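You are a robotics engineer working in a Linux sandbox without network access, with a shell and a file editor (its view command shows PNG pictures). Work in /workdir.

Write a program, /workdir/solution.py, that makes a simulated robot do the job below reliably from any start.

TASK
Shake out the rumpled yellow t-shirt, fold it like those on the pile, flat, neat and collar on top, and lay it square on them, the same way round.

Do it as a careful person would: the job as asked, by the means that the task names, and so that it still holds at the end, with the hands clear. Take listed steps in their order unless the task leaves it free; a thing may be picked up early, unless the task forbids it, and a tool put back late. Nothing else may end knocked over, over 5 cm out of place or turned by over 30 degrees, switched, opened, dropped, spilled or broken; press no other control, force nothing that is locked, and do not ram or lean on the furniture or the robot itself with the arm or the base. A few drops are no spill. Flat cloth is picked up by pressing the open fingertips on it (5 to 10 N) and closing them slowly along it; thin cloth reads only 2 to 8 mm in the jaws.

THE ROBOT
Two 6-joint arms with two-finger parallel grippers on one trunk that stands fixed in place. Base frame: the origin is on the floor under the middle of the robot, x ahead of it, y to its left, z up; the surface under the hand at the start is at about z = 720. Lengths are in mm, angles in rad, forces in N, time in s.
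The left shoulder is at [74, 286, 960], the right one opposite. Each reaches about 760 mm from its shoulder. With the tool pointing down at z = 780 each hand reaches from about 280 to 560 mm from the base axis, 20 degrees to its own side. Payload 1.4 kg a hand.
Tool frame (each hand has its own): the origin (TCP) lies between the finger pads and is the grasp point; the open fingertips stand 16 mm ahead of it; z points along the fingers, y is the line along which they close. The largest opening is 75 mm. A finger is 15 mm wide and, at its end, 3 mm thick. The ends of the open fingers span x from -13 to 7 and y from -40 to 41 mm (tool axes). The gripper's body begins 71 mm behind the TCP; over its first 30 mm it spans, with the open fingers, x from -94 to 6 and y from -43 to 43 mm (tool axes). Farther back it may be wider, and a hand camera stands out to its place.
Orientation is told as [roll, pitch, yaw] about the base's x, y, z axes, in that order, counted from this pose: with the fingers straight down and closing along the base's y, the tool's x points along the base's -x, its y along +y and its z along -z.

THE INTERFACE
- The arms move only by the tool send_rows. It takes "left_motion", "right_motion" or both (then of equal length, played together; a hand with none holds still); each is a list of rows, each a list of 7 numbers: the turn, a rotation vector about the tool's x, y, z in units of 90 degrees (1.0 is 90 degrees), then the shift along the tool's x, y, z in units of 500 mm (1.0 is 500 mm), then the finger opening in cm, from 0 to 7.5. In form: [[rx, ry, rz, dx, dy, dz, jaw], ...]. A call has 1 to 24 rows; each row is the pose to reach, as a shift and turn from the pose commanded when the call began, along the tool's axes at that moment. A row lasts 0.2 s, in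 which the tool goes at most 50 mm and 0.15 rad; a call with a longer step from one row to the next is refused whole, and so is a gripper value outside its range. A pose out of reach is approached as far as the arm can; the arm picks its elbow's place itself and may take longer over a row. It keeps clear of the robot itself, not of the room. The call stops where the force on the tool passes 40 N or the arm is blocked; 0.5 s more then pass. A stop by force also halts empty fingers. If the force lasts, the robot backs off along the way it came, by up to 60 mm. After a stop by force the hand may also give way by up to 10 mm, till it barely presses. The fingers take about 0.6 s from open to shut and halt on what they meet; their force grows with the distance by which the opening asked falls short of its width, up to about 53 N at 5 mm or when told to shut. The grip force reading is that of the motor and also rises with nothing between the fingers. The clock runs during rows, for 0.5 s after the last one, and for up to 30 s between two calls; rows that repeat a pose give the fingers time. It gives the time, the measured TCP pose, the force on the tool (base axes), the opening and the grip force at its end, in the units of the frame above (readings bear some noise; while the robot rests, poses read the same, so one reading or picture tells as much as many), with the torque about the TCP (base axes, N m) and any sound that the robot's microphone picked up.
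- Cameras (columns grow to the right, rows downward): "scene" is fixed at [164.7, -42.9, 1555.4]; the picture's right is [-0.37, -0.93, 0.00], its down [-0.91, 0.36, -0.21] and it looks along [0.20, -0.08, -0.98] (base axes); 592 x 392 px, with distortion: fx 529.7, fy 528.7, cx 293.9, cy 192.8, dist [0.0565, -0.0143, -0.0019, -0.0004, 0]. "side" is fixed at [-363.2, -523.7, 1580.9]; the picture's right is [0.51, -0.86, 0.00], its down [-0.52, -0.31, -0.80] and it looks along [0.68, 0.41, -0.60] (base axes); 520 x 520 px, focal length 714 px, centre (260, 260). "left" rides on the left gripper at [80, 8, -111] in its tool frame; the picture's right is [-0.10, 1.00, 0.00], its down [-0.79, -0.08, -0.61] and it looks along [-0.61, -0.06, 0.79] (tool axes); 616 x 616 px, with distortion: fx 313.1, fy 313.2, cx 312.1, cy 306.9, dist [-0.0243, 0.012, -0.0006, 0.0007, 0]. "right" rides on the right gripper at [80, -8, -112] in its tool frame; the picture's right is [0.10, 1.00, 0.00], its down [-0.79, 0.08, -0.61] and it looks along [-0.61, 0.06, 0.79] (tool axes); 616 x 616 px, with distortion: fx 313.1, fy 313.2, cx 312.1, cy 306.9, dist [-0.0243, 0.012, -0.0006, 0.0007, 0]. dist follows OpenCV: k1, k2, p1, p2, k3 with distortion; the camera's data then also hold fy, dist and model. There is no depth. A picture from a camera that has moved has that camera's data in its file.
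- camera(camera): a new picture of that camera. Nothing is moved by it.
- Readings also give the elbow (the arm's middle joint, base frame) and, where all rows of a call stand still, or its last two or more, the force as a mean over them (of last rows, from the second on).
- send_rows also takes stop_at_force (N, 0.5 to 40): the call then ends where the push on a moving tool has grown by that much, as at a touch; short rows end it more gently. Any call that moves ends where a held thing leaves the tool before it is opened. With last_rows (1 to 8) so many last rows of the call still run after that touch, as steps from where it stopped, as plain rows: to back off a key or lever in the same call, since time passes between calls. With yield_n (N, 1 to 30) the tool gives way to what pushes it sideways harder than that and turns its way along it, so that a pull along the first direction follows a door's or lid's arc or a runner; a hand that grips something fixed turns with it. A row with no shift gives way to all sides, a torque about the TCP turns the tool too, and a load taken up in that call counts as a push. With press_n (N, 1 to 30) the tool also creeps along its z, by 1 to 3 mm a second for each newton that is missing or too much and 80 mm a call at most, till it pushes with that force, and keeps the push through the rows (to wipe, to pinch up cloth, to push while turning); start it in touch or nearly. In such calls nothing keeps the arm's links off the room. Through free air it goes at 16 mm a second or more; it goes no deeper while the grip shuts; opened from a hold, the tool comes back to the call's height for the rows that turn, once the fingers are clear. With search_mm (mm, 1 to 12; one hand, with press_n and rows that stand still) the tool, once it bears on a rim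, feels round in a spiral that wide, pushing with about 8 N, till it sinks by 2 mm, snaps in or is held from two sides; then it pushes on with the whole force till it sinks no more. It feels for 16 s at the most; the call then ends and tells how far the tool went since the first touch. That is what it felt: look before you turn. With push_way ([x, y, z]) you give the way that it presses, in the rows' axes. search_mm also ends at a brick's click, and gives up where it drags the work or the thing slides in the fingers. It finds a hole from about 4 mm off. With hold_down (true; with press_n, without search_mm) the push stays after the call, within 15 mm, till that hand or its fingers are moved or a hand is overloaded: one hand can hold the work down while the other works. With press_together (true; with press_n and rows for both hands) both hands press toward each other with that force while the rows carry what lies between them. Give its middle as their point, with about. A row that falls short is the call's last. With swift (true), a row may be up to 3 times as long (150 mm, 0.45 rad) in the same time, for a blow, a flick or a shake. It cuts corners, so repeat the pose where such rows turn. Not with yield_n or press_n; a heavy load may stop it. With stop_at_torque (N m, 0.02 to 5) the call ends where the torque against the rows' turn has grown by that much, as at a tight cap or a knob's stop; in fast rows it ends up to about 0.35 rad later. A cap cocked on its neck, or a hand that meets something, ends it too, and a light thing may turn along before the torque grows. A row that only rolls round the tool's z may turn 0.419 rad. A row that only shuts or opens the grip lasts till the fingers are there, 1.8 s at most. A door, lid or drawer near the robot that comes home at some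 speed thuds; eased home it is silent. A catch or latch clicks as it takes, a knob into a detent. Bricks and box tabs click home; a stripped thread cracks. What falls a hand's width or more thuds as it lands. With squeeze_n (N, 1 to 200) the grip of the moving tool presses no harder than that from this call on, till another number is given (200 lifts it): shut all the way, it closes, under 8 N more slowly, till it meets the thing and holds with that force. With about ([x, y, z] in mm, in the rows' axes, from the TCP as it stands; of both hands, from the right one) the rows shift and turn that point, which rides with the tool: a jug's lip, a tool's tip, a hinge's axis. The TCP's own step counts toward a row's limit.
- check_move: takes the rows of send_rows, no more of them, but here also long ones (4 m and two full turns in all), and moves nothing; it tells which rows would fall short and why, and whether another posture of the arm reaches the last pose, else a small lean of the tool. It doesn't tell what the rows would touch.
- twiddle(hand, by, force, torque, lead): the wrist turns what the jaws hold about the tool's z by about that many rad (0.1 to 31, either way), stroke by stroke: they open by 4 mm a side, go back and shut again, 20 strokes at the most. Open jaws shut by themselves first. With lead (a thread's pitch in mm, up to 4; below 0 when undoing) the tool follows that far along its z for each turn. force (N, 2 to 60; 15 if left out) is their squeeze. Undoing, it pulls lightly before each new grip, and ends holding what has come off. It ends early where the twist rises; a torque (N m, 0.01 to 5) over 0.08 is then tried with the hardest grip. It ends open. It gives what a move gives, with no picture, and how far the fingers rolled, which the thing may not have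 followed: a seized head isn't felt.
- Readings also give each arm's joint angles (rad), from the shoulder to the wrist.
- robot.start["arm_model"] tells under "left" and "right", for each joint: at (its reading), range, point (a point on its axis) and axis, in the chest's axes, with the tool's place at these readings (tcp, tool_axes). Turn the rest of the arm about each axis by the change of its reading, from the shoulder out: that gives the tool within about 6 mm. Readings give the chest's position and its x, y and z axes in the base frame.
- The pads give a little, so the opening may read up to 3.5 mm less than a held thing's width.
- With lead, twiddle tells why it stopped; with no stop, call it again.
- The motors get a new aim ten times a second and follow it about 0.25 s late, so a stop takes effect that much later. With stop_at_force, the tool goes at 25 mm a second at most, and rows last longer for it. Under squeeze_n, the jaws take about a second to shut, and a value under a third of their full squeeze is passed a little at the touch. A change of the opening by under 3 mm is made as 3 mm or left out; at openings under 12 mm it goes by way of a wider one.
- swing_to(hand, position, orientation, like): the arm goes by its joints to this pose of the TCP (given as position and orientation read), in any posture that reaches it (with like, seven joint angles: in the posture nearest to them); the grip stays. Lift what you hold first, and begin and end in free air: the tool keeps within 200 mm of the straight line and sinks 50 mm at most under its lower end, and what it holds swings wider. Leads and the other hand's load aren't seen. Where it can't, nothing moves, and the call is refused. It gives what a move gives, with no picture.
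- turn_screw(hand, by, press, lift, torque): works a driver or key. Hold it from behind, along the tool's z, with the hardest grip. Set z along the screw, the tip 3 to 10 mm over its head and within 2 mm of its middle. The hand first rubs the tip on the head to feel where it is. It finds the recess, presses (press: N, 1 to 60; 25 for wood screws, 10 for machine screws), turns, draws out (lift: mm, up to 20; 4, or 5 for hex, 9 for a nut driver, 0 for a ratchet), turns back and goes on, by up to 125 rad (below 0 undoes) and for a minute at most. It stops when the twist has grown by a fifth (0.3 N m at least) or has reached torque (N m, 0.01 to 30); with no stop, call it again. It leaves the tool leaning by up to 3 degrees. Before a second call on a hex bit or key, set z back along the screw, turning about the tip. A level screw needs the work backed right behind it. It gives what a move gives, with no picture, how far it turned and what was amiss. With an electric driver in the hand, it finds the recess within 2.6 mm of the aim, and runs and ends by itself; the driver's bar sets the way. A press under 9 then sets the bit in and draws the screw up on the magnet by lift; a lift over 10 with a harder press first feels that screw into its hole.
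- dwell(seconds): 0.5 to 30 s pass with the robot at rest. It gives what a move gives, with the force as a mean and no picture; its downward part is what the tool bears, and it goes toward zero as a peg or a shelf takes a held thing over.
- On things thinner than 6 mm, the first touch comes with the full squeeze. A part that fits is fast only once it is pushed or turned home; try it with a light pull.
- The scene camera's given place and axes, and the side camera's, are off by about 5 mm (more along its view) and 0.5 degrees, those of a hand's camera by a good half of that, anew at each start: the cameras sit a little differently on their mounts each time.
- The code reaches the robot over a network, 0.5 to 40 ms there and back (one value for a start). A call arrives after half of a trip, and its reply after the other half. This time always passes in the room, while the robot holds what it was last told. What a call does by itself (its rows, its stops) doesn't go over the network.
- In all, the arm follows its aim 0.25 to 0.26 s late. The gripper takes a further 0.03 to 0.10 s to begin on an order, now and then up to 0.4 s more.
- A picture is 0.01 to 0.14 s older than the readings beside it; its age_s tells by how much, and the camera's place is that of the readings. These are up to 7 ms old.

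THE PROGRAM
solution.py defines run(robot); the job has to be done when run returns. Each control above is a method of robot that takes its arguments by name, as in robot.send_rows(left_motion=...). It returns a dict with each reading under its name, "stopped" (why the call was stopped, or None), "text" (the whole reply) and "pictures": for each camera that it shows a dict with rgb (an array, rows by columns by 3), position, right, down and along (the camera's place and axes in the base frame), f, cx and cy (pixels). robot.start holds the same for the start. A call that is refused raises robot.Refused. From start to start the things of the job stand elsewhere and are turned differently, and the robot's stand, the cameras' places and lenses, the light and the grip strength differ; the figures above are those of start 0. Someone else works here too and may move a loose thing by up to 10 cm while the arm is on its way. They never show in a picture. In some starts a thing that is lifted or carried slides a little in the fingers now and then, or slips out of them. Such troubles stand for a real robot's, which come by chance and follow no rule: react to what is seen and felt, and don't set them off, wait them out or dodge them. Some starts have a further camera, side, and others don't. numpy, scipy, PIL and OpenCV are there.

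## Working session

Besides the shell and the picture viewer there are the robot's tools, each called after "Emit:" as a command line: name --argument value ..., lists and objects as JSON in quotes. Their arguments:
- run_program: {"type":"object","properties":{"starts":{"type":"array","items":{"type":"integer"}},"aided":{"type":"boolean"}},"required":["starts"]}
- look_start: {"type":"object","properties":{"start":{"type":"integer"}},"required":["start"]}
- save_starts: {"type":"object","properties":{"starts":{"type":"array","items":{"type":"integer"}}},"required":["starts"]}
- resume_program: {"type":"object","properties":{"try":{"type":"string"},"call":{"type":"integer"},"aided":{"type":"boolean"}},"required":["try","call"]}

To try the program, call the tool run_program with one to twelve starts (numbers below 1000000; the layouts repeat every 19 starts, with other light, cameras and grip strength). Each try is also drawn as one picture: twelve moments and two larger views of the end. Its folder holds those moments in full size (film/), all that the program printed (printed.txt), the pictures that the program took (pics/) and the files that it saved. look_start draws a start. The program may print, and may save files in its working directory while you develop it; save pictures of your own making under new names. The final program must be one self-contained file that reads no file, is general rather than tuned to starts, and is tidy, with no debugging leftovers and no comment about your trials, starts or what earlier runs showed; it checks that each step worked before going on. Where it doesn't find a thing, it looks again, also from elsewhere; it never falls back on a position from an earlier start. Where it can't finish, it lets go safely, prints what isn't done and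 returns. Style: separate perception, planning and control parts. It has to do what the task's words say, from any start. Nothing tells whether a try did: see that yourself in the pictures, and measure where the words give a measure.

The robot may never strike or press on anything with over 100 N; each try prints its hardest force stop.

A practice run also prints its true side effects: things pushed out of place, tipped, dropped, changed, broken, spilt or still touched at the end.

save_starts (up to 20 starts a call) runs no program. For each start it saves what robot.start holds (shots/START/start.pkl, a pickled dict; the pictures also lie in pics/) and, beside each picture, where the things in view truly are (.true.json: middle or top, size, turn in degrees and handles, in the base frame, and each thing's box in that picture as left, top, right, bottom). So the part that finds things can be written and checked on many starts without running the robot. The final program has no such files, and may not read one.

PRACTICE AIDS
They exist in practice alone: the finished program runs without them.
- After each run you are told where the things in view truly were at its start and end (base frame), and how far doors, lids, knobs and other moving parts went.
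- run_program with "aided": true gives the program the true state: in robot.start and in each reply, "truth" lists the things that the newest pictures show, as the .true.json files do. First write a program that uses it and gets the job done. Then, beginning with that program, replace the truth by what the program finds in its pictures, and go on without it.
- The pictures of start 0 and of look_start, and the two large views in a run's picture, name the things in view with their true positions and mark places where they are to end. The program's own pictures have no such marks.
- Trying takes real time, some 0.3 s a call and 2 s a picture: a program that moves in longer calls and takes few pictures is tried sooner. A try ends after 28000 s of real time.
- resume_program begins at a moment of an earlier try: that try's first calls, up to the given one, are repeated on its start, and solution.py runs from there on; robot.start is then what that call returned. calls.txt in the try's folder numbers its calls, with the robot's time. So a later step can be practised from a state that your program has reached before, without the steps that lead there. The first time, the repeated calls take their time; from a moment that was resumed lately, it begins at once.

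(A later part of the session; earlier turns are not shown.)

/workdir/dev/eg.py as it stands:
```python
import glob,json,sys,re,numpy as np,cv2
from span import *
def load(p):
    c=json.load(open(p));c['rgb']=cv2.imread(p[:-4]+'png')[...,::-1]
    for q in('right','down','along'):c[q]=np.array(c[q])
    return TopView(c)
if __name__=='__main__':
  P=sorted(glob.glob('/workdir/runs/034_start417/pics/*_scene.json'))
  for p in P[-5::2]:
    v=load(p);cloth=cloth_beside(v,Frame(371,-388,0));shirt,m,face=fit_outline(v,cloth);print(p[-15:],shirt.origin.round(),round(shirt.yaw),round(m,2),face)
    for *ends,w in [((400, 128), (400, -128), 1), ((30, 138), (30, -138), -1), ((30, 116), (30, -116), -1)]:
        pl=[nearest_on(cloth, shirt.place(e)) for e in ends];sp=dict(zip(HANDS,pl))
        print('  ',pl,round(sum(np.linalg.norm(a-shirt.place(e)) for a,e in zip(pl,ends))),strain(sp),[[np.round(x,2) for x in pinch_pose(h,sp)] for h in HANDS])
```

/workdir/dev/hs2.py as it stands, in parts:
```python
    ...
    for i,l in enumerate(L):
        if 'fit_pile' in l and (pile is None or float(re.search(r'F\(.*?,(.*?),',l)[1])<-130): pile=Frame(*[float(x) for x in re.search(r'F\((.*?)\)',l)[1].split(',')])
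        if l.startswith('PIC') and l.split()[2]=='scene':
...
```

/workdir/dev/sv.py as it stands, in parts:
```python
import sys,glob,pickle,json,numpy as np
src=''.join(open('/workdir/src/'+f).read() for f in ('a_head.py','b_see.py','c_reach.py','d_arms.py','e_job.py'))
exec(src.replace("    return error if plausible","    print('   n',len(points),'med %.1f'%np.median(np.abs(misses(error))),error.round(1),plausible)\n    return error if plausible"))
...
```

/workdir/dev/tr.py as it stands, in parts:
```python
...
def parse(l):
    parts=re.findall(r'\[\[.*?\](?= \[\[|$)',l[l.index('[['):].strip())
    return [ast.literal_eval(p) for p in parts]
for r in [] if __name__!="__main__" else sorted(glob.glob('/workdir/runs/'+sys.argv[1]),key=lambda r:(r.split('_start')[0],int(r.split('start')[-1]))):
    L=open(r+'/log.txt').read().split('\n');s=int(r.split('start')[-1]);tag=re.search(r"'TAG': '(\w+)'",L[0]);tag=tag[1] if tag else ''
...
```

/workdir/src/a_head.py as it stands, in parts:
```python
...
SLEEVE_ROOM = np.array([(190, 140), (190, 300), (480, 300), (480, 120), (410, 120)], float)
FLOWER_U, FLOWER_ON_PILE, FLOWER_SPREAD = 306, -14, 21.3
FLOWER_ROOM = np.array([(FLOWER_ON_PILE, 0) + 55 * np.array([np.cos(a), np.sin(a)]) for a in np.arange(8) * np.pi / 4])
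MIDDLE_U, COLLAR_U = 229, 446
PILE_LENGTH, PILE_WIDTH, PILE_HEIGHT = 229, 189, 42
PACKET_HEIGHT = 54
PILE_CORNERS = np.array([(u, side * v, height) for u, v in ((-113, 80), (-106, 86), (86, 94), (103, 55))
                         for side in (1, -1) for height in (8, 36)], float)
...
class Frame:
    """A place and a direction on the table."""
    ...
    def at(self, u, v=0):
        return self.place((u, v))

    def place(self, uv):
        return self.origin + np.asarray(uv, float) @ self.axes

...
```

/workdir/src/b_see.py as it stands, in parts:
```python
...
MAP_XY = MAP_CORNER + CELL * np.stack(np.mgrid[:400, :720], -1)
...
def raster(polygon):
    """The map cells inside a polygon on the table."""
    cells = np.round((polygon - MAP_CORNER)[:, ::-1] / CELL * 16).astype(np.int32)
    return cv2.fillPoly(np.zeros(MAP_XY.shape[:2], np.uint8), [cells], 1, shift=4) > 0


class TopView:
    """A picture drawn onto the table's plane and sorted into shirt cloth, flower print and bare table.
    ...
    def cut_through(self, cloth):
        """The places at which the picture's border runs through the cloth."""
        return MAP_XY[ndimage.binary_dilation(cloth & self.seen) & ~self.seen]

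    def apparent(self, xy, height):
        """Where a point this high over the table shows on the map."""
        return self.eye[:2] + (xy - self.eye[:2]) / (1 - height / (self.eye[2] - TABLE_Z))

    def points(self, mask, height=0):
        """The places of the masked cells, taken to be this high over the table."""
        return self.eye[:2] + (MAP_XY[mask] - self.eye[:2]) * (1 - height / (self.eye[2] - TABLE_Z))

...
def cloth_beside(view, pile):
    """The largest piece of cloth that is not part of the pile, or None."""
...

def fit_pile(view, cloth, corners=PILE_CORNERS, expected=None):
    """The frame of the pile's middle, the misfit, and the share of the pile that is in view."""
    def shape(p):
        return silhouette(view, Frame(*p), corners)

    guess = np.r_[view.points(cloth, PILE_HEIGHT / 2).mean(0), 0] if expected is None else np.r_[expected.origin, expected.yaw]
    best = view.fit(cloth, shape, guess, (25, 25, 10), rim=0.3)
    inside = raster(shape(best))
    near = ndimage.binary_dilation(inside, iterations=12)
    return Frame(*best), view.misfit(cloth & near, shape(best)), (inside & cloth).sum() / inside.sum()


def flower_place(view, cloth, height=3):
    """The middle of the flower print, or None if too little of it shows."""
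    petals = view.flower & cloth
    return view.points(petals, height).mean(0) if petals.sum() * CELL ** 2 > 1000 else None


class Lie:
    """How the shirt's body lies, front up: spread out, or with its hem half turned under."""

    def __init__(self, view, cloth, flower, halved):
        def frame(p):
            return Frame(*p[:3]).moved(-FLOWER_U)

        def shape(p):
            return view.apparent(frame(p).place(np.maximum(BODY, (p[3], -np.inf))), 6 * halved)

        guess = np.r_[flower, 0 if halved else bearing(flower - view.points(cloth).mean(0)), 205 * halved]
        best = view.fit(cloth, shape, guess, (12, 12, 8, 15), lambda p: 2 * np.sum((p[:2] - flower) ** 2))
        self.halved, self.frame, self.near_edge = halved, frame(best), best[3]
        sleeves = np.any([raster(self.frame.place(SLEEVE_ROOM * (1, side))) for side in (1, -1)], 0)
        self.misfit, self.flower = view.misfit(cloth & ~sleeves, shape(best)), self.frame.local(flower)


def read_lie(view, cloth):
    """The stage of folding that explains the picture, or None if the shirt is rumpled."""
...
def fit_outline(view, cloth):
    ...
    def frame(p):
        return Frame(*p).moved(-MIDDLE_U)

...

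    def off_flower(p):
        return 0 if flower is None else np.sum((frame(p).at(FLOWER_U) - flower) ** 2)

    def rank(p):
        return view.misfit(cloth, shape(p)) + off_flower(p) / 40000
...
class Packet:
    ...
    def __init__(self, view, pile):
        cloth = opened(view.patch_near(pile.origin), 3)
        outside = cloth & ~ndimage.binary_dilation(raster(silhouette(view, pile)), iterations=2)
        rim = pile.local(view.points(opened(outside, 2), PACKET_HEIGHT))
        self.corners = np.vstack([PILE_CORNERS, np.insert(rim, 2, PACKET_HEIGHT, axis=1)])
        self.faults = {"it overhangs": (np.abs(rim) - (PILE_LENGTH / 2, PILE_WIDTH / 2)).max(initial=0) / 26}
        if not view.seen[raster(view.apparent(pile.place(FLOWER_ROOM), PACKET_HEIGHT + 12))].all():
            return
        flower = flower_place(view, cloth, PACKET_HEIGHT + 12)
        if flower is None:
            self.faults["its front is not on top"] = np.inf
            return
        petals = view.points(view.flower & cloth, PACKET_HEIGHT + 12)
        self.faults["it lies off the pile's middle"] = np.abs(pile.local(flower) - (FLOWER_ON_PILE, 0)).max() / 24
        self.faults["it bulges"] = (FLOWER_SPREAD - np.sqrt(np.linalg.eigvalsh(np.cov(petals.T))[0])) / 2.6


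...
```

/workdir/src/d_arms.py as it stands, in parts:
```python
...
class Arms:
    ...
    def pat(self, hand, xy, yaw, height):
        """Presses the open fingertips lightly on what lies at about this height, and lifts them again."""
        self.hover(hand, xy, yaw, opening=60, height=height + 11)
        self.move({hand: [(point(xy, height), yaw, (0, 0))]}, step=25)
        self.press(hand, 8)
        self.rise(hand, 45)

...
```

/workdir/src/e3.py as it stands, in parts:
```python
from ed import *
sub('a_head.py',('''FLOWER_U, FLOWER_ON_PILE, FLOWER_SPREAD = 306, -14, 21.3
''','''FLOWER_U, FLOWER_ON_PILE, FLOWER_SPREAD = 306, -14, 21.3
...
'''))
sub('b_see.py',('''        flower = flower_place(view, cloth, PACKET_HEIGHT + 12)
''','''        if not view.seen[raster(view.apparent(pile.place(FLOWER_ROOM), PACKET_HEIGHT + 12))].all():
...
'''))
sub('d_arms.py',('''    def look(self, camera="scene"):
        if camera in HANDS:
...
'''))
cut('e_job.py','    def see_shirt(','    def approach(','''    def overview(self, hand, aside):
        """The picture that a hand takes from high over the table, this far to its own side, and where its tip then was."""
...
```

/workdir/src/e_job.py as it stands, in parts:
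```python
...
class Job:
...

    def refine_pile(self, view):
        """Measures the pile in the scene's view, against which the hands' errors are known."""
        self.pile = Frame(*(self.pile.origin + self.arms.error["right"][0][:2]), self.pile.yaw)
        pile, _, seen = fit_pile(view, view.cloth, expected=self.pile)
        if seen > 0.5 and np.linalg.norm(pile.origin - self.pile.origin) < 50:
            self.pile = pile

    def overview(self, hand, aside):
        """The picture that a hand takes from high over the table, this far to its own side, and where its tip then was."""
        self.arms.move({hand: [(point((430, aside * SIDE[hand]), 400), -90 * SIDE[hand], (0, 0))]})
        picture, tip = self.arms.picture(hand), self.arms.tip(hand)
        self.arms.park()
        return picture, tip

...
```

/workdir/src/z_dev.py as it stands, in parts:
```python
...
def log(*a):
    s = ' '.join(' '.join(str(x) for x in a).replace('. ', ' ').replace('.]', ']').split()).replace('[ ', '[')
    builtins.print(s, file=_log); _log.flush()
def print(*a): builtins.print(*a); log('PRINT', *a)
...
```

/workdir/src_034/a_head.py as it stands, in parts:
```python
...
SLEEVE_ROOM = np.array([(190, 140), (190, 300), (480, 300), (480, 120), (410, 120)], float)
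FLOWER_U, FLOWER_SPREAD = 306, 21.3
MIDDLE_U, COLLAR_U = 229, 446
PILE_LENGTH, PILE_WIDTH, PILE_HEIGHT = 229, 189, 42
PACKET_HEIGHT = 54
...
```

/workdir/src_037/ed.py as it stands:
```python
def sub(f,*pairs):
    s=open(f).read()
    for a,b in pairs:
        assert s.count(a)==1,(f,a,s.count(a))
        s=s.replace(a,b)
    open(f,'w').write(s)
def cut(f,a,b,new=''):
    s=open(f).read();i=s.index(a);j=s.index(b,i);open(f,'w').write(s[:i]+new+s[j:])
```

```bash
cd /workdir/dev; python3 tr.py '040_*' | sed 's/ \[\[[^|]*\]\]//g'; python3 ck.py '040_*' 6 250; for s in 16 50001 504; do echo == $s; grep -E "fit_pile|refined|camera_error|hand_error|packet|Lie|^>" ../runs/040_start$s/log.txt | cut -c1-110 | tr '\n' ';'; echo; done
```

```text
11 L11 A  H yaw+2 hem -54,-75 v+21 e210 | c[-6,7] z811 neck[114,16] | c[-6,7] z799 neck[114,16] | c[-6,7] z799 neck[114,16] | c[-6,7] z798 neck[114,16]
16 L16 A  H yaw-1 hem -26,-29 v+11 e210 | c[-6,27] z807 neck[108,40] | c[-6,26] z800 neck[109,38] | c[-6,26] z800 neck[109,38] | c[-7,27] z796 neck[108,38]
474 L18 H 
496 L2  A  H yaw+2 hem -21,-30 v+26 e211 | c[-10,-1] z800 neck[98,12] | c[-10,-1] z795 neck[99,11] | c[-10,-1] z795 neck[99,11] | c[-11,-1] z794 neck[99,11]
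498 L4  A  H yaw+0 hem -37,-25 v+14 e210 | c[-9,-3] z799 neck[102,-9] | c[-10,-4] z791 neck[103,-9] | c[-10,-4] z791 neck[103,-9] | c[-10,-4] z791 neck[103,-9]
499 L5  A  H yaw+1 hem -37,-28 v+8 e212 | c[-13,4] z798 neck[106,2] | c[-13,4] z789 neck[105,3] | c[-13,3] z790 neck[105,2] | c[-13,3] z789 neck[105,2]
503 L9  A  H yaw+0 hem -24,-54 v+13 e217 | c[-7,-1] z804 neck[107,3] | c[-8,0] z794 neck[109,4] | c[-8,0] z793 neck[109,4] | c[-8,0] z791 neck[109,4]
504 L10 A  H yaw+0 hem -22,-41 v+18 e214 | c[-7,13] z805 neck[98,14] | c[-8,12] z799 neck[99,17] | c[-8,12] z799 neck[100,17] | c[-8,12] z798 neck[100,17]
509 L15 R  H yaw+1 hem -37,-49 v+19 e210 | c[-10,8] z801 neck[102,15] | c[-10,7] z793 neck[104,15] | c[-10,6] z792 neck[104,15] | c[-10,6] z792 neck[104,15]
511 L17 R  H yaw-0 hem -41,-26 v+10 e215 | c[-7,-1] z800 neck[108,-7] | c[-7,-3] z796 neck[109,-8] | c[-7,-3] z796 neck[108,-8] | c[-7,-3] z794 neck[108,-8]
512 L18 H  H yaw-1 hem -93,-74 v+3 e200 | c[-20,9] z806 neck[106,28] | c[-20,9] z806 neck[108,27] | c[-20,8] z806 neck[108,27] | c[-20,9] z804 neck[108,26]
50001 L12 A  H yaw-1 hem -39,-57 v+12 e205 | c[-14,32] z802 neck[104,47] | c[-14,32] z803 neck[105,49] | c[-14,33] z803 neck[105,49] | c[-14,32] z799 neck[105,49]
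== 16
> 1 find_pile real 3;= fit_pile F(466,-336,2.0) m0.012 s0.72;= fit_pile F(601,-59,-17.1) m0.043 s0.16;> 4 see_shirt real 6;> 5 overview right 101.40135970333745 real 8;= camera_error [-3.3 1 9.8 -2 0.4 -0.2];= read_lie Lie0 F(311,44,5.5) e-1 m0.000 fl[307 -2];> 9 shake_and_halve Lie0 F(311,44,5.5) e-1 m0.000 fl[307 -2] real 21;= camera_error [-1.9 -2.6 1.5 -1.7 0.3 -0 ];= hand_error (array([-2., -3]), np.float64(-0.0), array([0.3, 1.7]));= camera_error [-8.2 4.3 6.6 2.2 -0.7 -0.4];= hand_error (array([-8., 4]), np.float64(-0.4), array([-0.7, -2.2]));> 34 see_shirt real 518;= read_lie Lie1 F(74,111,-0.8) e210 m0.003 fl[304 -3];> 35 fetch_pile Lie1 F(74,111,-0.8) e210 m0.003 fl[304 -3] real 520;= fit_pile F(473,-337,2.4) m0.027 s0.37;> 38 slide_pile F(400,-153,0.0) real 527;= fit_pile F(474,-337,3.4) m0.016 s0.38;= fit_pile F(433,-239,-1.8) m0.012 s0.36;= fit_pile F(409,-146,-1.8) m0.008 s0.34;> 58 see_shirt real 574;= read_lie Lie1 F(74,112,-0.6) e209 m0.003 fl[304 -5];> 60 fold_sides Lie1 F(74,112,-0.6) e209 m0.003 fl[304 -5] real 578;= camera_error [-14.2 2.9 -0 1.4 -1.9 -1.1];= hand_error (array([-14., 3]), np.float64(-1.1), array([-1.9, -1.4]));= camera_error [-4.2 16.8 -9.5 -7.9 -3.2 -3.5];= hand_error (array([-4., 17]), np.float64(-3.5), array([-3.2, 7.9]));= fit_pile F(409,81,-5.1) m0.253 s0.99;= refined_pile F(405,-130,-1.8);> 90 flatten real 1163;PIC 138 side check_packet [[398,-125,772],796,[[478,-144,764],[491,-201,763],[426,-113,775],[450,-109,763]],[5;> 138 check_packet real 1695;PIC 139 scene check_packet [[398,-125,772],796,[[478,-144,764],[491,-201,763],[426,-113,775],[450,-109,763]],[;= packet {'overha': 0.7};> 139 return_pile real 1696;> 139 slide_pile F(461,-338,2.4) real 1696;= fit_pile F(399,-126,-1.6) m0.019 s0.38;= fit_pile F(435,-207,4.2) m0.052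 s0.45;= fit_pile F(461,-319,3.9) m0.041 s0.42;= fit_pile F(457,-323,3.5) m0.042 s0.42;
== 50001
> 1 find_pile real 3;= fit_pile F(359,-430,-5.5) m0.036 s0.89;= fit_pile F(448,-173,-30.7) m0.051 s0.48;> 4 see_shirt real 7;> 5 overview right 231.08826315789474 real 9;= camera_error [0.3 -7 4.8 -2 -3.4 3.5];= read_lie Lie0 F(150,-45,-1.0) e-4 m0.000 fl[307 -0];> 9 shake_and_halve Lie0 F(150,-45,-1.0) e-4 m0.000 fl[307 -0] real 21;= camera_error [7.4 -3.4 1 -0.3 -3.2 4.5];= hand_error (array([7., -3]), np.float64(4.5), array([-3.2, 0.3]));= camera_error [3.1 3.6 0.9 0.1 2.6 -1.9];= hand_error (array([3., 4]), np.float64(-1.9), array([2.6, -0.1]));> 33 see_shirt real 524;= read_lie Lie1 F(45,105,-0.7) e205 m0.001 fl[306 -1];> 34 fetch_pile Lie1 F(45,105,-0.7) e205 m0.001 fl[306 -1] real 526;= fit_pile F(356,-438,-4.8) m0.031 s0.35;> 37 slide_pile F(375,-158,0.0) real 531;= fit_pile F(383,-436,-2.6) m0.014 s0.38;= fit_pile F(380,-344,1.8) m0.016 s0.38;= fit_pile F(373,-250,0.4) m0.017 s0.37;= fit_pile F(372,-155,-0.2) m0.018 s0.35;> 64 see_shirt real 587;= read_lie Lie1 F(45,106,-0.0) e206 m0.002 fl[306 -5];> 66 fold_sides Lie1 F(45,106,-0.0) e206 m0.002 fl[306 -5] real 591;= camera_error [-5.3 16.8 -4 -1.1 1.7 -2.3];= hand_error (array([-5., 17]), np.float64(-2.3), array([1.7, 1.1]));= camera_error [-1.1 11.5 -4.1 -4.9 -3 2.3];= hand_error (array([-1., 12]), np.float64(2.3), array([-3 , 4.9]));= fit_pile F(350,-132,1.0) m0.182 s0.91;= refined_pile F(350,-132,1.0);> 97 flatten real 1211;PIC 143 side check_packet [[342,-128,772],799,[[431,-137,770],[402,-173,770],[358,-105,775],[422,-114,762]],[4;> 143 check_packet real 1754;PIC 144 scene check_packet [[342,-128,772],799,[[431,-137,770],[402,-173,770],[358,-105,775],[422,-114,762]],[;= packet {'overha': 0.38, 'lies o': 0.91, 'bulges':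 -0.11};> 144 return_pile real 1754;> 144 slide_pile F(344,-437,-4.8) real 1754;= fit_pile F(332,-136,-2.5) m0.031 s0.32;= fit_pile F(333,-212,-5.3) m0.037 s0.47;= fit_pile F(336,-305,-3.5) m0.044 s0.43;= fit_pile F(362,-419,-5.5) m0.048 s0.40;
== 504
> 1 find_pile real 2;= fit_pile F(360,-393,2.2) m0.035 s0.89;= fit_pile F(423,-122,-11.3) m0.080 s0.17;> 4 see_shirt real 6;= read_lie Lie0 F(161,15,3.5) e-1 m0.000 fl[307 -1];> 5 shake_and_halve Lie0 F(161,15,3.5) e-1 m0.000 fl[307 -1] real 8;= camera_error [-12.7 1.2 1 1.4 0.2 -3.1];= hand_error (array([-13., 1]), np.float64(-3.1), array([0.2, -1.4]));= camera_error [-5.6 27.6 -2 3.2 8.1 1.4];= hand_error (array([-6., 28]), np.float64(1.4), array([8.1, -3.2]));> 28 see_shirt real 511;= read_lie Lie1 F(40,97,0.0) e214 m0.007 fl[308 -2];> 29 fetch_pile Lie1 F(40,97,0.0) e214 m0.007 fl[308 -2] real 513;= fit_pile F(384,-388,3.2) m0.028 s0.40;> 32 slide_pile F(384,-162,0.0) real 520;= fit_pile F(365,-385,4.8) m0.023 s0.35;= fit_pile F(373,-272,1.6) m0.032 s0.36;= fit_pile F(384,-161,0.3) m0.032 s0.37;> 53 see_shirt real 563;= read_lie Lie1 F(40,102,-0.0) e214 m0.009 fl[308 -7];> 55 fold_sides Lie1 F(40,102,-0.0) e214 m0.009 fl[308 -7] real 568;= camera_error [0.4 30.5 0.7 3.4 7.3 1.4];= hand_error (array([0., 31]), np.float64(1.4), array([7.3, -3.4]));= camera_error [-9.5 10 -0.2 0.3 -0.6 -3.3];= hand_error (array([-9., 10]), np.float64(-3.3), array([-0.6, -0.3]));= fit_pile F(381,-161,-4.7) m0.092 s0.97;= refined_pile F(381,-161,-4.7);> 86 flatten real 1179;PIC 130 side check_packet [[387,-153,775],798,[[469,-175,767],[462,-204,774],[418,-101,770],[463,-198,763]],[4;> 130 check_packet real 1697;PIC 131 scene check_packet [[387,-153,775],798,[[469,-175,767],[462,-204,774],[418,-101,770],[463,-198,763]],[;= packet {'overha': 0.44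, 'lies o': 0.61, 'bulges': 0.09};> 131 return_pile real 1698;> 131 slide_pile F(372,-388,3.2) real 1698;= fit_pile F(392,-161,-4.7) m0.046 s0.42;= fit_pile F(388,-273,4.7) m0.047 s0.42;= fit_pile F(389,-391,4.0) m0.015 s0.40;
```

View /workdir/m1.png

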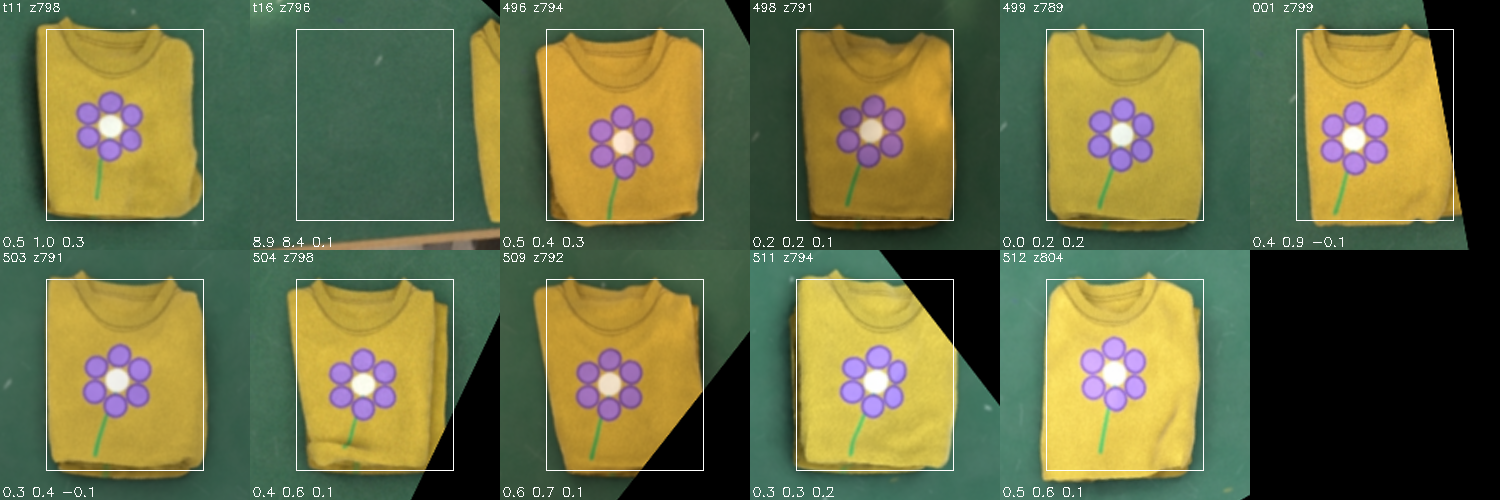

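```bash
cd /workdir/dev; cat > pe.py <<'E'
import sys,glob,json,re,numpy as np,cv2
src=''.join(open('/workdir/src/'+f).read() for f in ('a_head.py','b_see.py','c_reach.py','d_arms.py','e_job.py'))
exec(src)
from tr import parse
def pic(f):
    c=json.load(open(f[:-4]+'.json')); c={k:(np.array(v) if isinstance(v,list) else v) for k,v in c.items()}; c['rgb']=cv2.imread(f)[...,::-1]; return c
def cases(pat):
  for r in sorted(sum((glob.glob('/workdir/runs/'+p+'_*') for p in pat.split(',')),[])):
    L=open(r+'/log.txt').read().split('\n')
    i=next((i for i,l in enumerate(L) if l.startswith('>') and 'fold_sides' in l),None)
    if i is None: continue
    j=max(k for k in range(i) if L[k].startswith('PIC') and ' scene ' in L[k]); k=max(k for k in range(i) if 'fit_pile' in L[k])
    n=int(L[j].split()[1]); f=[f for f in glob.glob(r+'/pics/*_scene.png') if int(f.split('/')[-1][:3])==n]
    hand=Frame(*map(float,re.search(r'F\((.*?)\)',L[k])[1].split(',')))
    ref=next((l for l in L[i:] if 'refined' in l),'').split('pile')[-1]
    try: t=parse(L[j])
    except Exception: continue
    yield r.split('/')[-1].replace('_start',':'),pic(f[0]),hand,ref,t,L[i:]
if __name__=='__main__':
  for name,p,hand,ref,t,L in cases(sys.argv[1]):
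    v=TopView(p); cloth=cloth_beside(v,hand); lie=read_lie(v,cloth)
    fit,m,seen=fit_pile(v,v.cloth,expected=hand)
    room=raster(v.apparent(hand.place(FLOWER_ROOM*1.3+(4,0)),42)); fl=flower_place(v,room,42); cut=len(v.cut_through(v.flower&room))
    vis=v.seen[raster(v.apparent(hand.place([(-120,100),(120,100),(120,-110),(-120,-110)]),30))].mean()
    tp=np.array(t[1][0][:2]) if len(t)>1 else np.full(2,np.nan); off=lie.frame.at(432)-t[0][3][:2]
    r=lambda a:str(np.round(a).astype(int).tolist()).replace(' ','')
    print(name,'vis%.2f'%vis,'cam',r(off),'hand',r(hand.origin-tp),'fit',r(fit.origin-tp),'flower',fl is not None and r(fl+(14,0)-tp),'cut' if cut else '','yaw h%.0f f%.0f t%.0f'%(hand.yaw,fit.yaw,t[1][1]+90 if len(t)>1 else 99))
E
python3 pe.py 035,037,040
```

```text
Traceback (most recent call last):
  File "/workdir/dev/pe.py", line 20, in <module>
    for name,p,hand,ref,t,L in cases(sys.argv[1]):
                               ~~~~~^^^^^^^^^^^^^
  File "/workdir/dev/pe.py", line 18, in cases
    yield r.split('/')[-1].replace('_start',':'),pic(f[0]),hand,ref,t,L[i:]
                                                     ~^^^
IndexError: list index out of range
```

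```bash
cd /workdir/dev; grep PIC ../runs/040_start16/log.txt | cut -c1-30 | head -12 | tr '\n' ';'; ls ../runs/040_start16/pics/*.png | xargs -n1 basename | tr '\n' ' '; cat ck.py | head -20
```

```text
PIC 4 right find_pile [[546,69;PIC 5 scene see_shirt [[546,69;PIC 8 right overview [[546,69,;PIC 12 right shake_and_halve [;PIC 16 left shake_and_halve [[;PIC 17 scene shake_and_halve [;PIC 35 scene see_shirt [[396,1;PIC 38 right fetch_pile [[396,;PIC 41 right slide_pile [[396,;PIC 50 right slide_pile [[396,;PIC 58 right slide_pile [[395,;PIC 60 scene see_shirt [[395,1;000_left.png 000_right.png 000_scene.png 000_side.png 004_right.png 005_scene.png 009_right.png 014_right.png 019_left.png 020_scene.png 044_scene.png 048_right.png 052_right.png 062_right.png 072_right.png 074_scene.png 077_left.png 082_right.png 083_scene.png 109_scene.png 110_side.png 148_scene.png 154_scene.png 162_side.png 163_scene.png 166_right.png 176_right.png 186_right.png 193_right.png 195_scene.png 196_side.png import glob,json,sys,re,numpy as np,cv2
from eg import *
from tr import parse
F=lambda l:Frame(*[float(x) for x in re.search(r'F\((.*?)\)',l)[1].split(',')])
ims=[];W=int(sys.argv[3]);N=int(sys.argv[2]);TAG=sys.argv[4].split(',') if len(sys.argv)>4 else ['check_packet']
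for r in sorted(sum([glob.glob('/workdir/runs/'+p) for p in sys.argv[1].split(',')],[])):
    L=open(r+'/log.txt').read().split('\n');P=sorted(glob.glob(r+'/pics/*_scene.json'))[1:];k=-1;pile=None
    for i,l in enumerate(L):
        if 'refined_pile' in l: pile=F(L[i-1])
        if l.startswith('PIC') and l.split()[2]=='scene':
            k+=1
            if l.split()[3] in TAG and pile is not None and k<len(P):
                v=load(P[k]);p=Packet(v,pile)
                g=np.stack(np.mgrid[150:-150:W*1j,150:-150:W*1j],-1);c=(v.apparent(pile.place(g),PACKET_HEIGHT)-MAP_CORNER)/CELL
                im=cv2.remap(v.rgb,c[...,1].astype(np.float32),c[...,0].astype(np.float32),cv2.INTER_CUBIC).clip(0,255).astype(np.uint8)[...,::-1].copy()
                q=lambda u,w:(int((150-w)*W/300),int((150-u)*W/300));cv2.rectangle(im,q(114.5,94.5),q(-114.5,-94.5),(255,255,255),1)
                try: z=parse(l)[0][1]
                except Exception: z=''
                cv2.putText(im,f"{r[-3:]} z{z} ",(2,11),0,.4,(255,255,255),1)
                cv2.putText(im,' '.join(f'{x:.1f}' for x in p.faults.values()),(2,W-4),0,.45,(255,255,255),1);ims.append(im)
```

```bash
cd /workdir/dev; python3 - <<'E'
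import re
s=open('pe.py').read()
s=s.replace("""n=int(L[j].split()[1]); f=[f for f in glob.glob(r+'/pics/*_scene.png') if int(f.split('/')[-1][:3])==n]""","""n=sum(l.startswith('PIC') and l.split()[2]=='scene' for l in L[:j+1]); f=sorted(glob.glob(r+'/pics/*_scene.png'))[n:]""")
open('pe.py','w').write(s)
E
python3 pe.py 035,037,040
```

```text
035:400 vis1.00 cam [-9,10] hand [-12,9] fit [-12,2] flower [-22,6]  yaw h0 f-4 t-5
035:401 vis1.00 cam [-14,11] hand [4,-1] fit [-13,5] flower [-24,9]  yaw h-1 f-3 t-3
035:403 vis1.00 cam [-6,9] hand [-4,6] fit [-6,6] flower [-18,9]  yaw h-1 f-2 t-2
035:405 vis1.00 cam [-4,13] hand [-22,8] fit [-4,5] flower [-14,11]  yaw h-1 f-5 t-5
035:406 vis1.00 cam [-8,10] hand [-14,10] fit [-8,-3] flower [-19,1]  yaw h0 f-2 t-3
035:408 vis1.00 cam [-6,11] hand [-4,8] fit [-5,-4] flower [-16,1]  yaw h-0 f-2 t-2
035:410 vis1.00 cam [2,13] hand [-27,10] fit [2,5] flower [-9,8]  yaw h-0 f-7 t-8
035:411 vis1.00 cam [-2,13] hand [10,3] fit [-5,2] flower [-15,3]  yaw h0 f4 t4
035:413 vis1.00 cam [-10,-12] hand [7,0] fit [-10,-12] flower [-21,-8]  yaw h-1 f-1 t-2
035:415 vis1.00 cam [2,18] hand [10,-2] fit [5,0] flower [-9,3]  yaw h1 f1 t1
037:418 vis1.00 cam [-6,5] hand [9,5] fit [-1,0] flower [-14,4]  yaw h-2 f3 t-1
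037:419 vis1.00 cam [2,2] hand [-7,5] fit [0,-4] flower [-10,2]  yaw h0 f-4 t-5
037:421 vis1.00 cam [-6,11] hand [3,0] fit [-3,-1] flower [-13,1]  yaw h-0 f1 t1
037:424 vis1.00 cam [3,8] hand [-19,11] fit [0,4] flower [-10,7]  yaw h1 f-3 t-5
037:425 vis1.00 cam [1,11] hand [-14,7] fit [0,-4] flower [-11,2]  yaw h0 f-4 t-3
037:426 vis1.00 cam [-14,15] hand [2,-6] fit [-12,17] flower [-23,18]  yaw h-2 f0 t0
037:429 vis1.00 cam [-5,8] hand [-27,14] fit [-3,-2] flower [-14,4]  yaw h0 f-9 t-9
037:431 vis1.00 cam [5,16] hand [-12,5] fit [1,6] flower [-9,10]  yaw h0 f-6 t-6
037:432 vis1.00 cam [-6,15] hand [8,2] fit [-2,9] flower [-14,10]  yaw h-1 f-1 t-2
037:434 vis1.00 cam [-7,8] hand [5,6] fit [-1,-4] flower [-13,0]  yaw h2 f0 t1
040:11 vis1.00 cam [-14,0] hand [-24,15] fit [-8,10] flower [-18,16]  yaw h-1 f-7 t-9
040:16 vis0.61 cam [-7,7] hand [6,7] fit [-5,12] flower [-17,0]  yaw h-2 f7 t-2
040:496 vis1.00 cam [5,10] hand [3,1] fit [5,4] flower [-6,8]  yaw h-2 f-0 t-3
040:498 vis1.00 cam [0,17] hand [-10,6] fit [-1,11] flower [-13,13]  yaw h-0 f-2 t-2
040:499 vis1.00 cam [-4,7] hand [1,0] fit [-3,0] flower [-16,1]  yaw h-2 f-1 t0
040:50001 vis0.74 cam [-4,1] hand [14,4] fit [-9,29] flower [-16,-6]  yaw h-0 f3 t3
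040:503 vis1.00 cam [-6,9] hand [-7,3] fit [-5,1] flower [-17,3]  yaw h2 f-1 t-3
040:504 vis0.94 cam [-9,13] hand [-10,5] fit [-13,6] flower [-23,9]  yaw h0 f-4 t-5
040:509 vis0.89 cam [-1,5] hand [17,0] fit [2,4] flower [-11,4]  yaw h-1 f0 t0
040:511 vis0.93 cam [-5,13] hand [1,3] fit [-6,2] flower [-16,5]  yaw h0 f0 t-1
040:512 vis1.00 cam [-2,3] hand [13,1] fit [0,4] flower [-12,5]  yaw h-1 f4 t3
```

```bash
cd /workdir/src; cat > e4.py <<'E'
from ed import *
sub('a_head.py',('''FLOWER_U, FLOWER_ON_PILE, FLOWER_SPREAD = 306, -14, 21.3
FLOWER_ROOM = np.array([(FLOWER_ON_PILE, 0) + 55 * np.array([np.cos(a), np.sin(a)]) for a in np.arange(8) * np.pi / 4])
''','''FLOWER_U, FLOWER_SPREAD = 306, 21.3
FLOWER_ON_PILE, FLOWER_ON_PACKET = (-25, 4), (-16, 3)
'''))
sub('b_see.py',('''def fit_pile(view, cloth, corners=PILE_CORNERS, expected=None):''','''def fit_pile(view, cloth, corners=PILE_CORNERS, expected=None, flower=None):'''),
('''    guess = np.r_[view.points(cloth, PILE_HEIGHT / 2)''','''    def off_flower(p):
        return 0 if flower is None else 20 * np.sum((Frame(*p).place(FLOWER_ON_PILE) - flower) ** 2)

    guess = np.r_[view.points(cloth, PILE_HEIGHT / 2)'''),
('(25, 25, 10), rim=0.3)','(25, 25, 10), off_flower, rim=0.3)'),
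('''class Lie:''','''def top_of(view, pile, height):
    """The map cells that show the middle of the pile's top, or None if the picture's border cuts off its flower."""
    distance = np.linalg.norm(MAP_XY - view.apparent(pile.place(FLOWER_ON_PILE), height), axis=-1)
    whole = view.seen[distance < 20].all() and len(view.cut_through(view.flower & (distance < 90))) == 0
    return distance < 90 if whole else None


class Lie:'''),
('''        if not view.seen[raster(view.apparent(pile.place(FLOWER_ROOM), PACKET_HEIGHT + 12))].all():
''','''        if top_of(view, pile, PACKET_HEIGHT + 12) is None:
'''),
('(FLOWER_ON_PILE, 0)).max() / 24','FLOWER_ON_PACKET).max() / 25'))
cut('e_job.py','    def refine_pile(','    def overview(','''    def refine_pile(self, view):
        """Measures the pile in the scene's view, against which the hands' errors are known, if that shows its flower."""
        top = top_of(view, self.pile, PILE_HEIGHT)
        flower = None if top is None else flower_place(view, top, PILE_HEIGHT)
        if flower is not None:
            self.pile = fit_pile(view, view.cloth, expected=self.pile, flower=flower)[0]

''')
E
python3 e4.py; cd ../dev; cat > pe2.py <<'E'
from pe import *
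for name,p,hand,ref,t,L in cases(sys.argv[1]):
    v=TopView(p); old=fit_pile(v,v.cloth,expected=hand)[0]
    class J: pile=hand
    Job.refine_pile(J,v); tp=np.array(t[1][0][:2]); r=lambda a:str(np.round(a).astype(int).tolist()).replace(' ','')
    print(name,'old',r(old.origin-tp),'new',r(J.pile.origin-tp),'yaw old %.1f new %.1f true %.0f'%(old.yaw,J.pile.yaw,t[1][1]+90),end=' | ' if int(name[-1])%2 else '\n')
E
python3 pe2.py 037,040
```

```text
037:418 old [-1,0] new [-2,1] yaw old 2.7 new 2.1 true -1
037:419 old [0,-4] new [0,-4] yaw old -4.4 new -3.4 true -5 | 037:421 old [-3,-1] new [-3,-1] yaw old 1.0 new 2.0 true 1 | 037:424 old [0,4] new [1,2] yaw old -3.1 new -5.0 true -5
037:425 old [0,-4] new [0,-3] yaw old -4.1 new -2.4 true -3 | 037:426 old [-12,17] new [-12,14] yaw old 0.2 new -1.5 true 0
037:429 old [-3,-2] new [-4,-3] yaw old -9.2 new -9.8 true -9 | 037:431 old [1,6] new [2,5] yaw old -5.5 new -5.1 true -6 | 037:432 old [-2,9] new [-3,7] yaw old -0.6 new -0.5 true -2
037:434 old [-1,-4] new [-1,-4] yaw old 0.0 new -0.3 true 1
040:11 old [-8,10] new [-7,8] yaw old -6.9 new -8.5 true -9 | 040:16 old [-5,12] new [-5,-4] yaw old 7.3 new -2.7 true -2
040:496 old [5,4] new [5,4] yaw old -0.1 new -0.1 true -3
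040:498 old [-1,11] new [-2,9] yaw old -2.1 new -1.5 true -2
040:499 old [-3,0] new [-4,-1] yaw old -0.6 new 0.0 true 0 | 040:50001 old [-9,29] new [-6,-9] yaw old 2.8 new 2.2 true 3 | 040:503 old [-5,1] new [-5,0] yaw old -1.4 new -0.9 true -3 | 040:504 old [-13,6] new [-13,5] yaw old -3.9 new -4.6 true -5
040:509 old [2,4] new [1,2] yaw old 0.4 new 1.6 true 0 | 040:511 old [-6,2] new [-5,2] yaw old 0.2 new 1.1 true -1 | 040:512 old [0,4] new [0,4] yaw old 3.6 new 4.1 true 3
```

```bash
cd /workdir/dev; awk '/unpack/{f=1} f' ../runs/040_start509/log.txt | grep -v "^PIC\|camera_error\|  z " | cut -c1-210 | head -60; python3 hs.py 040_start509,040_start511,040_start474,040_start512 215 7
```

```text
> 129 unpack real 1694
[132] t=194 press |l [444 -89 783] y0 l[-23 -1] d[1 -2 1] F[-0 1 5] w34.1 0
[134] t=201 rose |l [442 -91 795] y0 l[-23 -1] d[-1 -4 0] F[2 -3 -1] w3.2 16
! 136 right : row 4 (row 4: the arm would meet the other arm; short by 9.0 mm and 0.0 rad)
! 137 right : row 1 (row 1: the arm would meet the robot's body; short by 0.0 mm and 0.0 rad)
! 138 right : row 1 (row 1: the arm would meet the robot's body; short by 0.0 mm and 0.0 rad)
! 139 right : row 1 (row 1: the arm would meet the robot's body; short by 0.0 mm and 0.0 rad)
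[139] t=206 press |r [442 -219 792] y0 l[-0 0] d[0 0 0] F[0 0 0] w34.2 0
[141] t=208 rose |r [437 -220 809] y0 l[-0 0] d[-4 -0 -0] F[1 -0 -0] w0.0 35
! 143 right : row 1 (row 1: the arm would meet the other arm; short by 14.0 mm and 0.0 rad)
! 144 right : row 1 (row 1: the arm would meet the other arm; short by 8.0 mm and 0.0 rad)
FAILED unpack the right hand did not get to its place
PRINT Trouble: the right hand did not get to its place
> 152 see_shirt real 1946
> 153 unpack real 1948
[156] t=225 press |l [443 -90 783] y0 l[-23 -1] d[-0 -3 1] F[-0 0 7] w33.6 0
[158] t=228 rose |l [443 -90 792] y0 l[-23 -1] d[-0 -3 0] F[-0 1 0] w2.7 50
! 160 right : row 4 (row 4: the arm would meet the other arm; short by 7.0 mm and 0.0 rad)
! 161 right : row 1 (row 1: the arm would meet the robot's body; short by 0.0 mm and 0.0 rad)
! 162 right : row 1 (row 1: the arm would meet the robot's body; short by 0.0 mm and 0.0 rad)
! 163 right : row 1 (row 1: the arm would meet the robot's body; short by 0.0 mm and 0.0 rad)
[163] t=233 press |r [444 -219 789] y-0 l[-1 0] d[0 0 0] F[-1 0 -0] w33.9 0
[165] t=235 rose |r [441 -219 806] y-0 l[-1 0] d[-3 -1 -0] F[0 -1 -0] w0.0 39
! 167 right : row 1 (row 1: the arm would meet the other arm; short by 17.0 mm and 0.0 rad)
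! 168 right : row 1 (row 1: the arm would meet the other arm; short by 8.0 mm and 0.0 rad)
FAILED unpack the right hand did not get to its place
PRINT Trouble: the right hand did not get to its place
> 176 see_shirt real 2235
> 177 unpack real 2236
[180] t=257 press |l [442 -89 782] y0 l[-23 -1] d[-2 -2 0] F[0 1 6] w34.1 0
[182] t=260 rose |l [442 -90 794] y0 l[-23 -1] d[-1 -3 0] F[2 -3 1] w2.7 50
! 184 right : row 4 (row 4: the arm would meet the other arm; short by 7.0 mm and 0.0 rad)
! 185 right : row 1 (row 1: the arm would meet the robot's body; short by 0.0 mm and 0.0 rad)
! 186 right : row 1 (row 1: the arm would meet the robot's body; short by 0.0 mm and 0.0 rad)
! 187 right : row 1 (row 1: the arm would meet the robot's body; short by 0.0 mm and 0.0 rad)
[187] t=265 press |r [442 -217 790] y0 l[-0 -0] d[0 0 0] F[0 -0 0] w33.9 0
[189] t=267 rose |r [440 -218 807] y0 l[-0 -0] d[-2 -0 -0] F[-0 -0 0] w0.0 39
! 191 right : row 1 (row 1: the arm would meet the other arm; short by 17.0 mm and 0.0 rad)
! 192 right : row 1 (row 1: the arm would meet the other arm; short by 9.0 mm and 0.0 rad)
FAILED unpack the right hand did not get to its place
PRINT Trouble: the right hand did not get to its place
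> 200 see_shirt real 2427
> 201 unpack real 2428
[204] t=289 press |l [443 -88 782] y0 l[-23 -1] d[-0 -1 0] F[1 -2 6] w34.2 0
[206] t=292 rose |l [442 -90 792] y0 l[-23 -1] d[-1 -3 0] F[-0 0 -0] w2.9 50
! 209 right : row 1 (row 1: the arm would meet the robot's body; short by 0.0 mm and 0.0 rad)
! 210 right : row 1 (row 1: the arm would meet the robot's body; short by 0.0 mm and 0.0 rad)
! 211 right : row 1 (row 1: the arm would meet the robot's body; short by 0.0 mm and 0.0 rad)
[211] t=297 press |r [442 -220 785] y-0 l[-1 0] d[0 0 0] F[-1 -1 0] w33.9 0
[213] t=299 rose |r [440 -221 802] y-0 l[-1 0] d[-2 -1 -0] F[0 0 -1] w0.0 38
! 215 right : row 1 (row 1: the arm would meet the other arm; short by 16.0 mm and 0.0 rad)
! 216 right : row 1 (row 1: the arm would meet the other arm; short by 10.0 mm and 0.0 rad)
! 217 right : row 3 (row 3: the arm would meet the robot's body; short by 0.0 mm and 0.0 rad)
! 218 right : row 1 (row 1: the arm would meet the robot's body; short by 0.0 mm and 0.0 rad)
! 219 right : row 1 (row 1: the arm would meet the robot's body; short by 0.0 mm and 0.0 rad)
[219] t=304 press |r [431 -220 807] y-0 l[-0 0] d[0 0 0] F[-0 -0 -0] w33.9 0
[221] t=306 rose |r [429 -221 823] y-0 l[-0 0] d[-2 -1 -0] F[-1 0 -1] w0.0 39
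! 223 right : row 1 (row 1: the arm would meet the other arm; short by 30.0 mm and 0.0 rad)
! 224 right : row 1 (row 1: the arm would meet the other arm; short by 10.0 mm and 0.0 rad)
FAILED unpack the right hand did not get to its place
```

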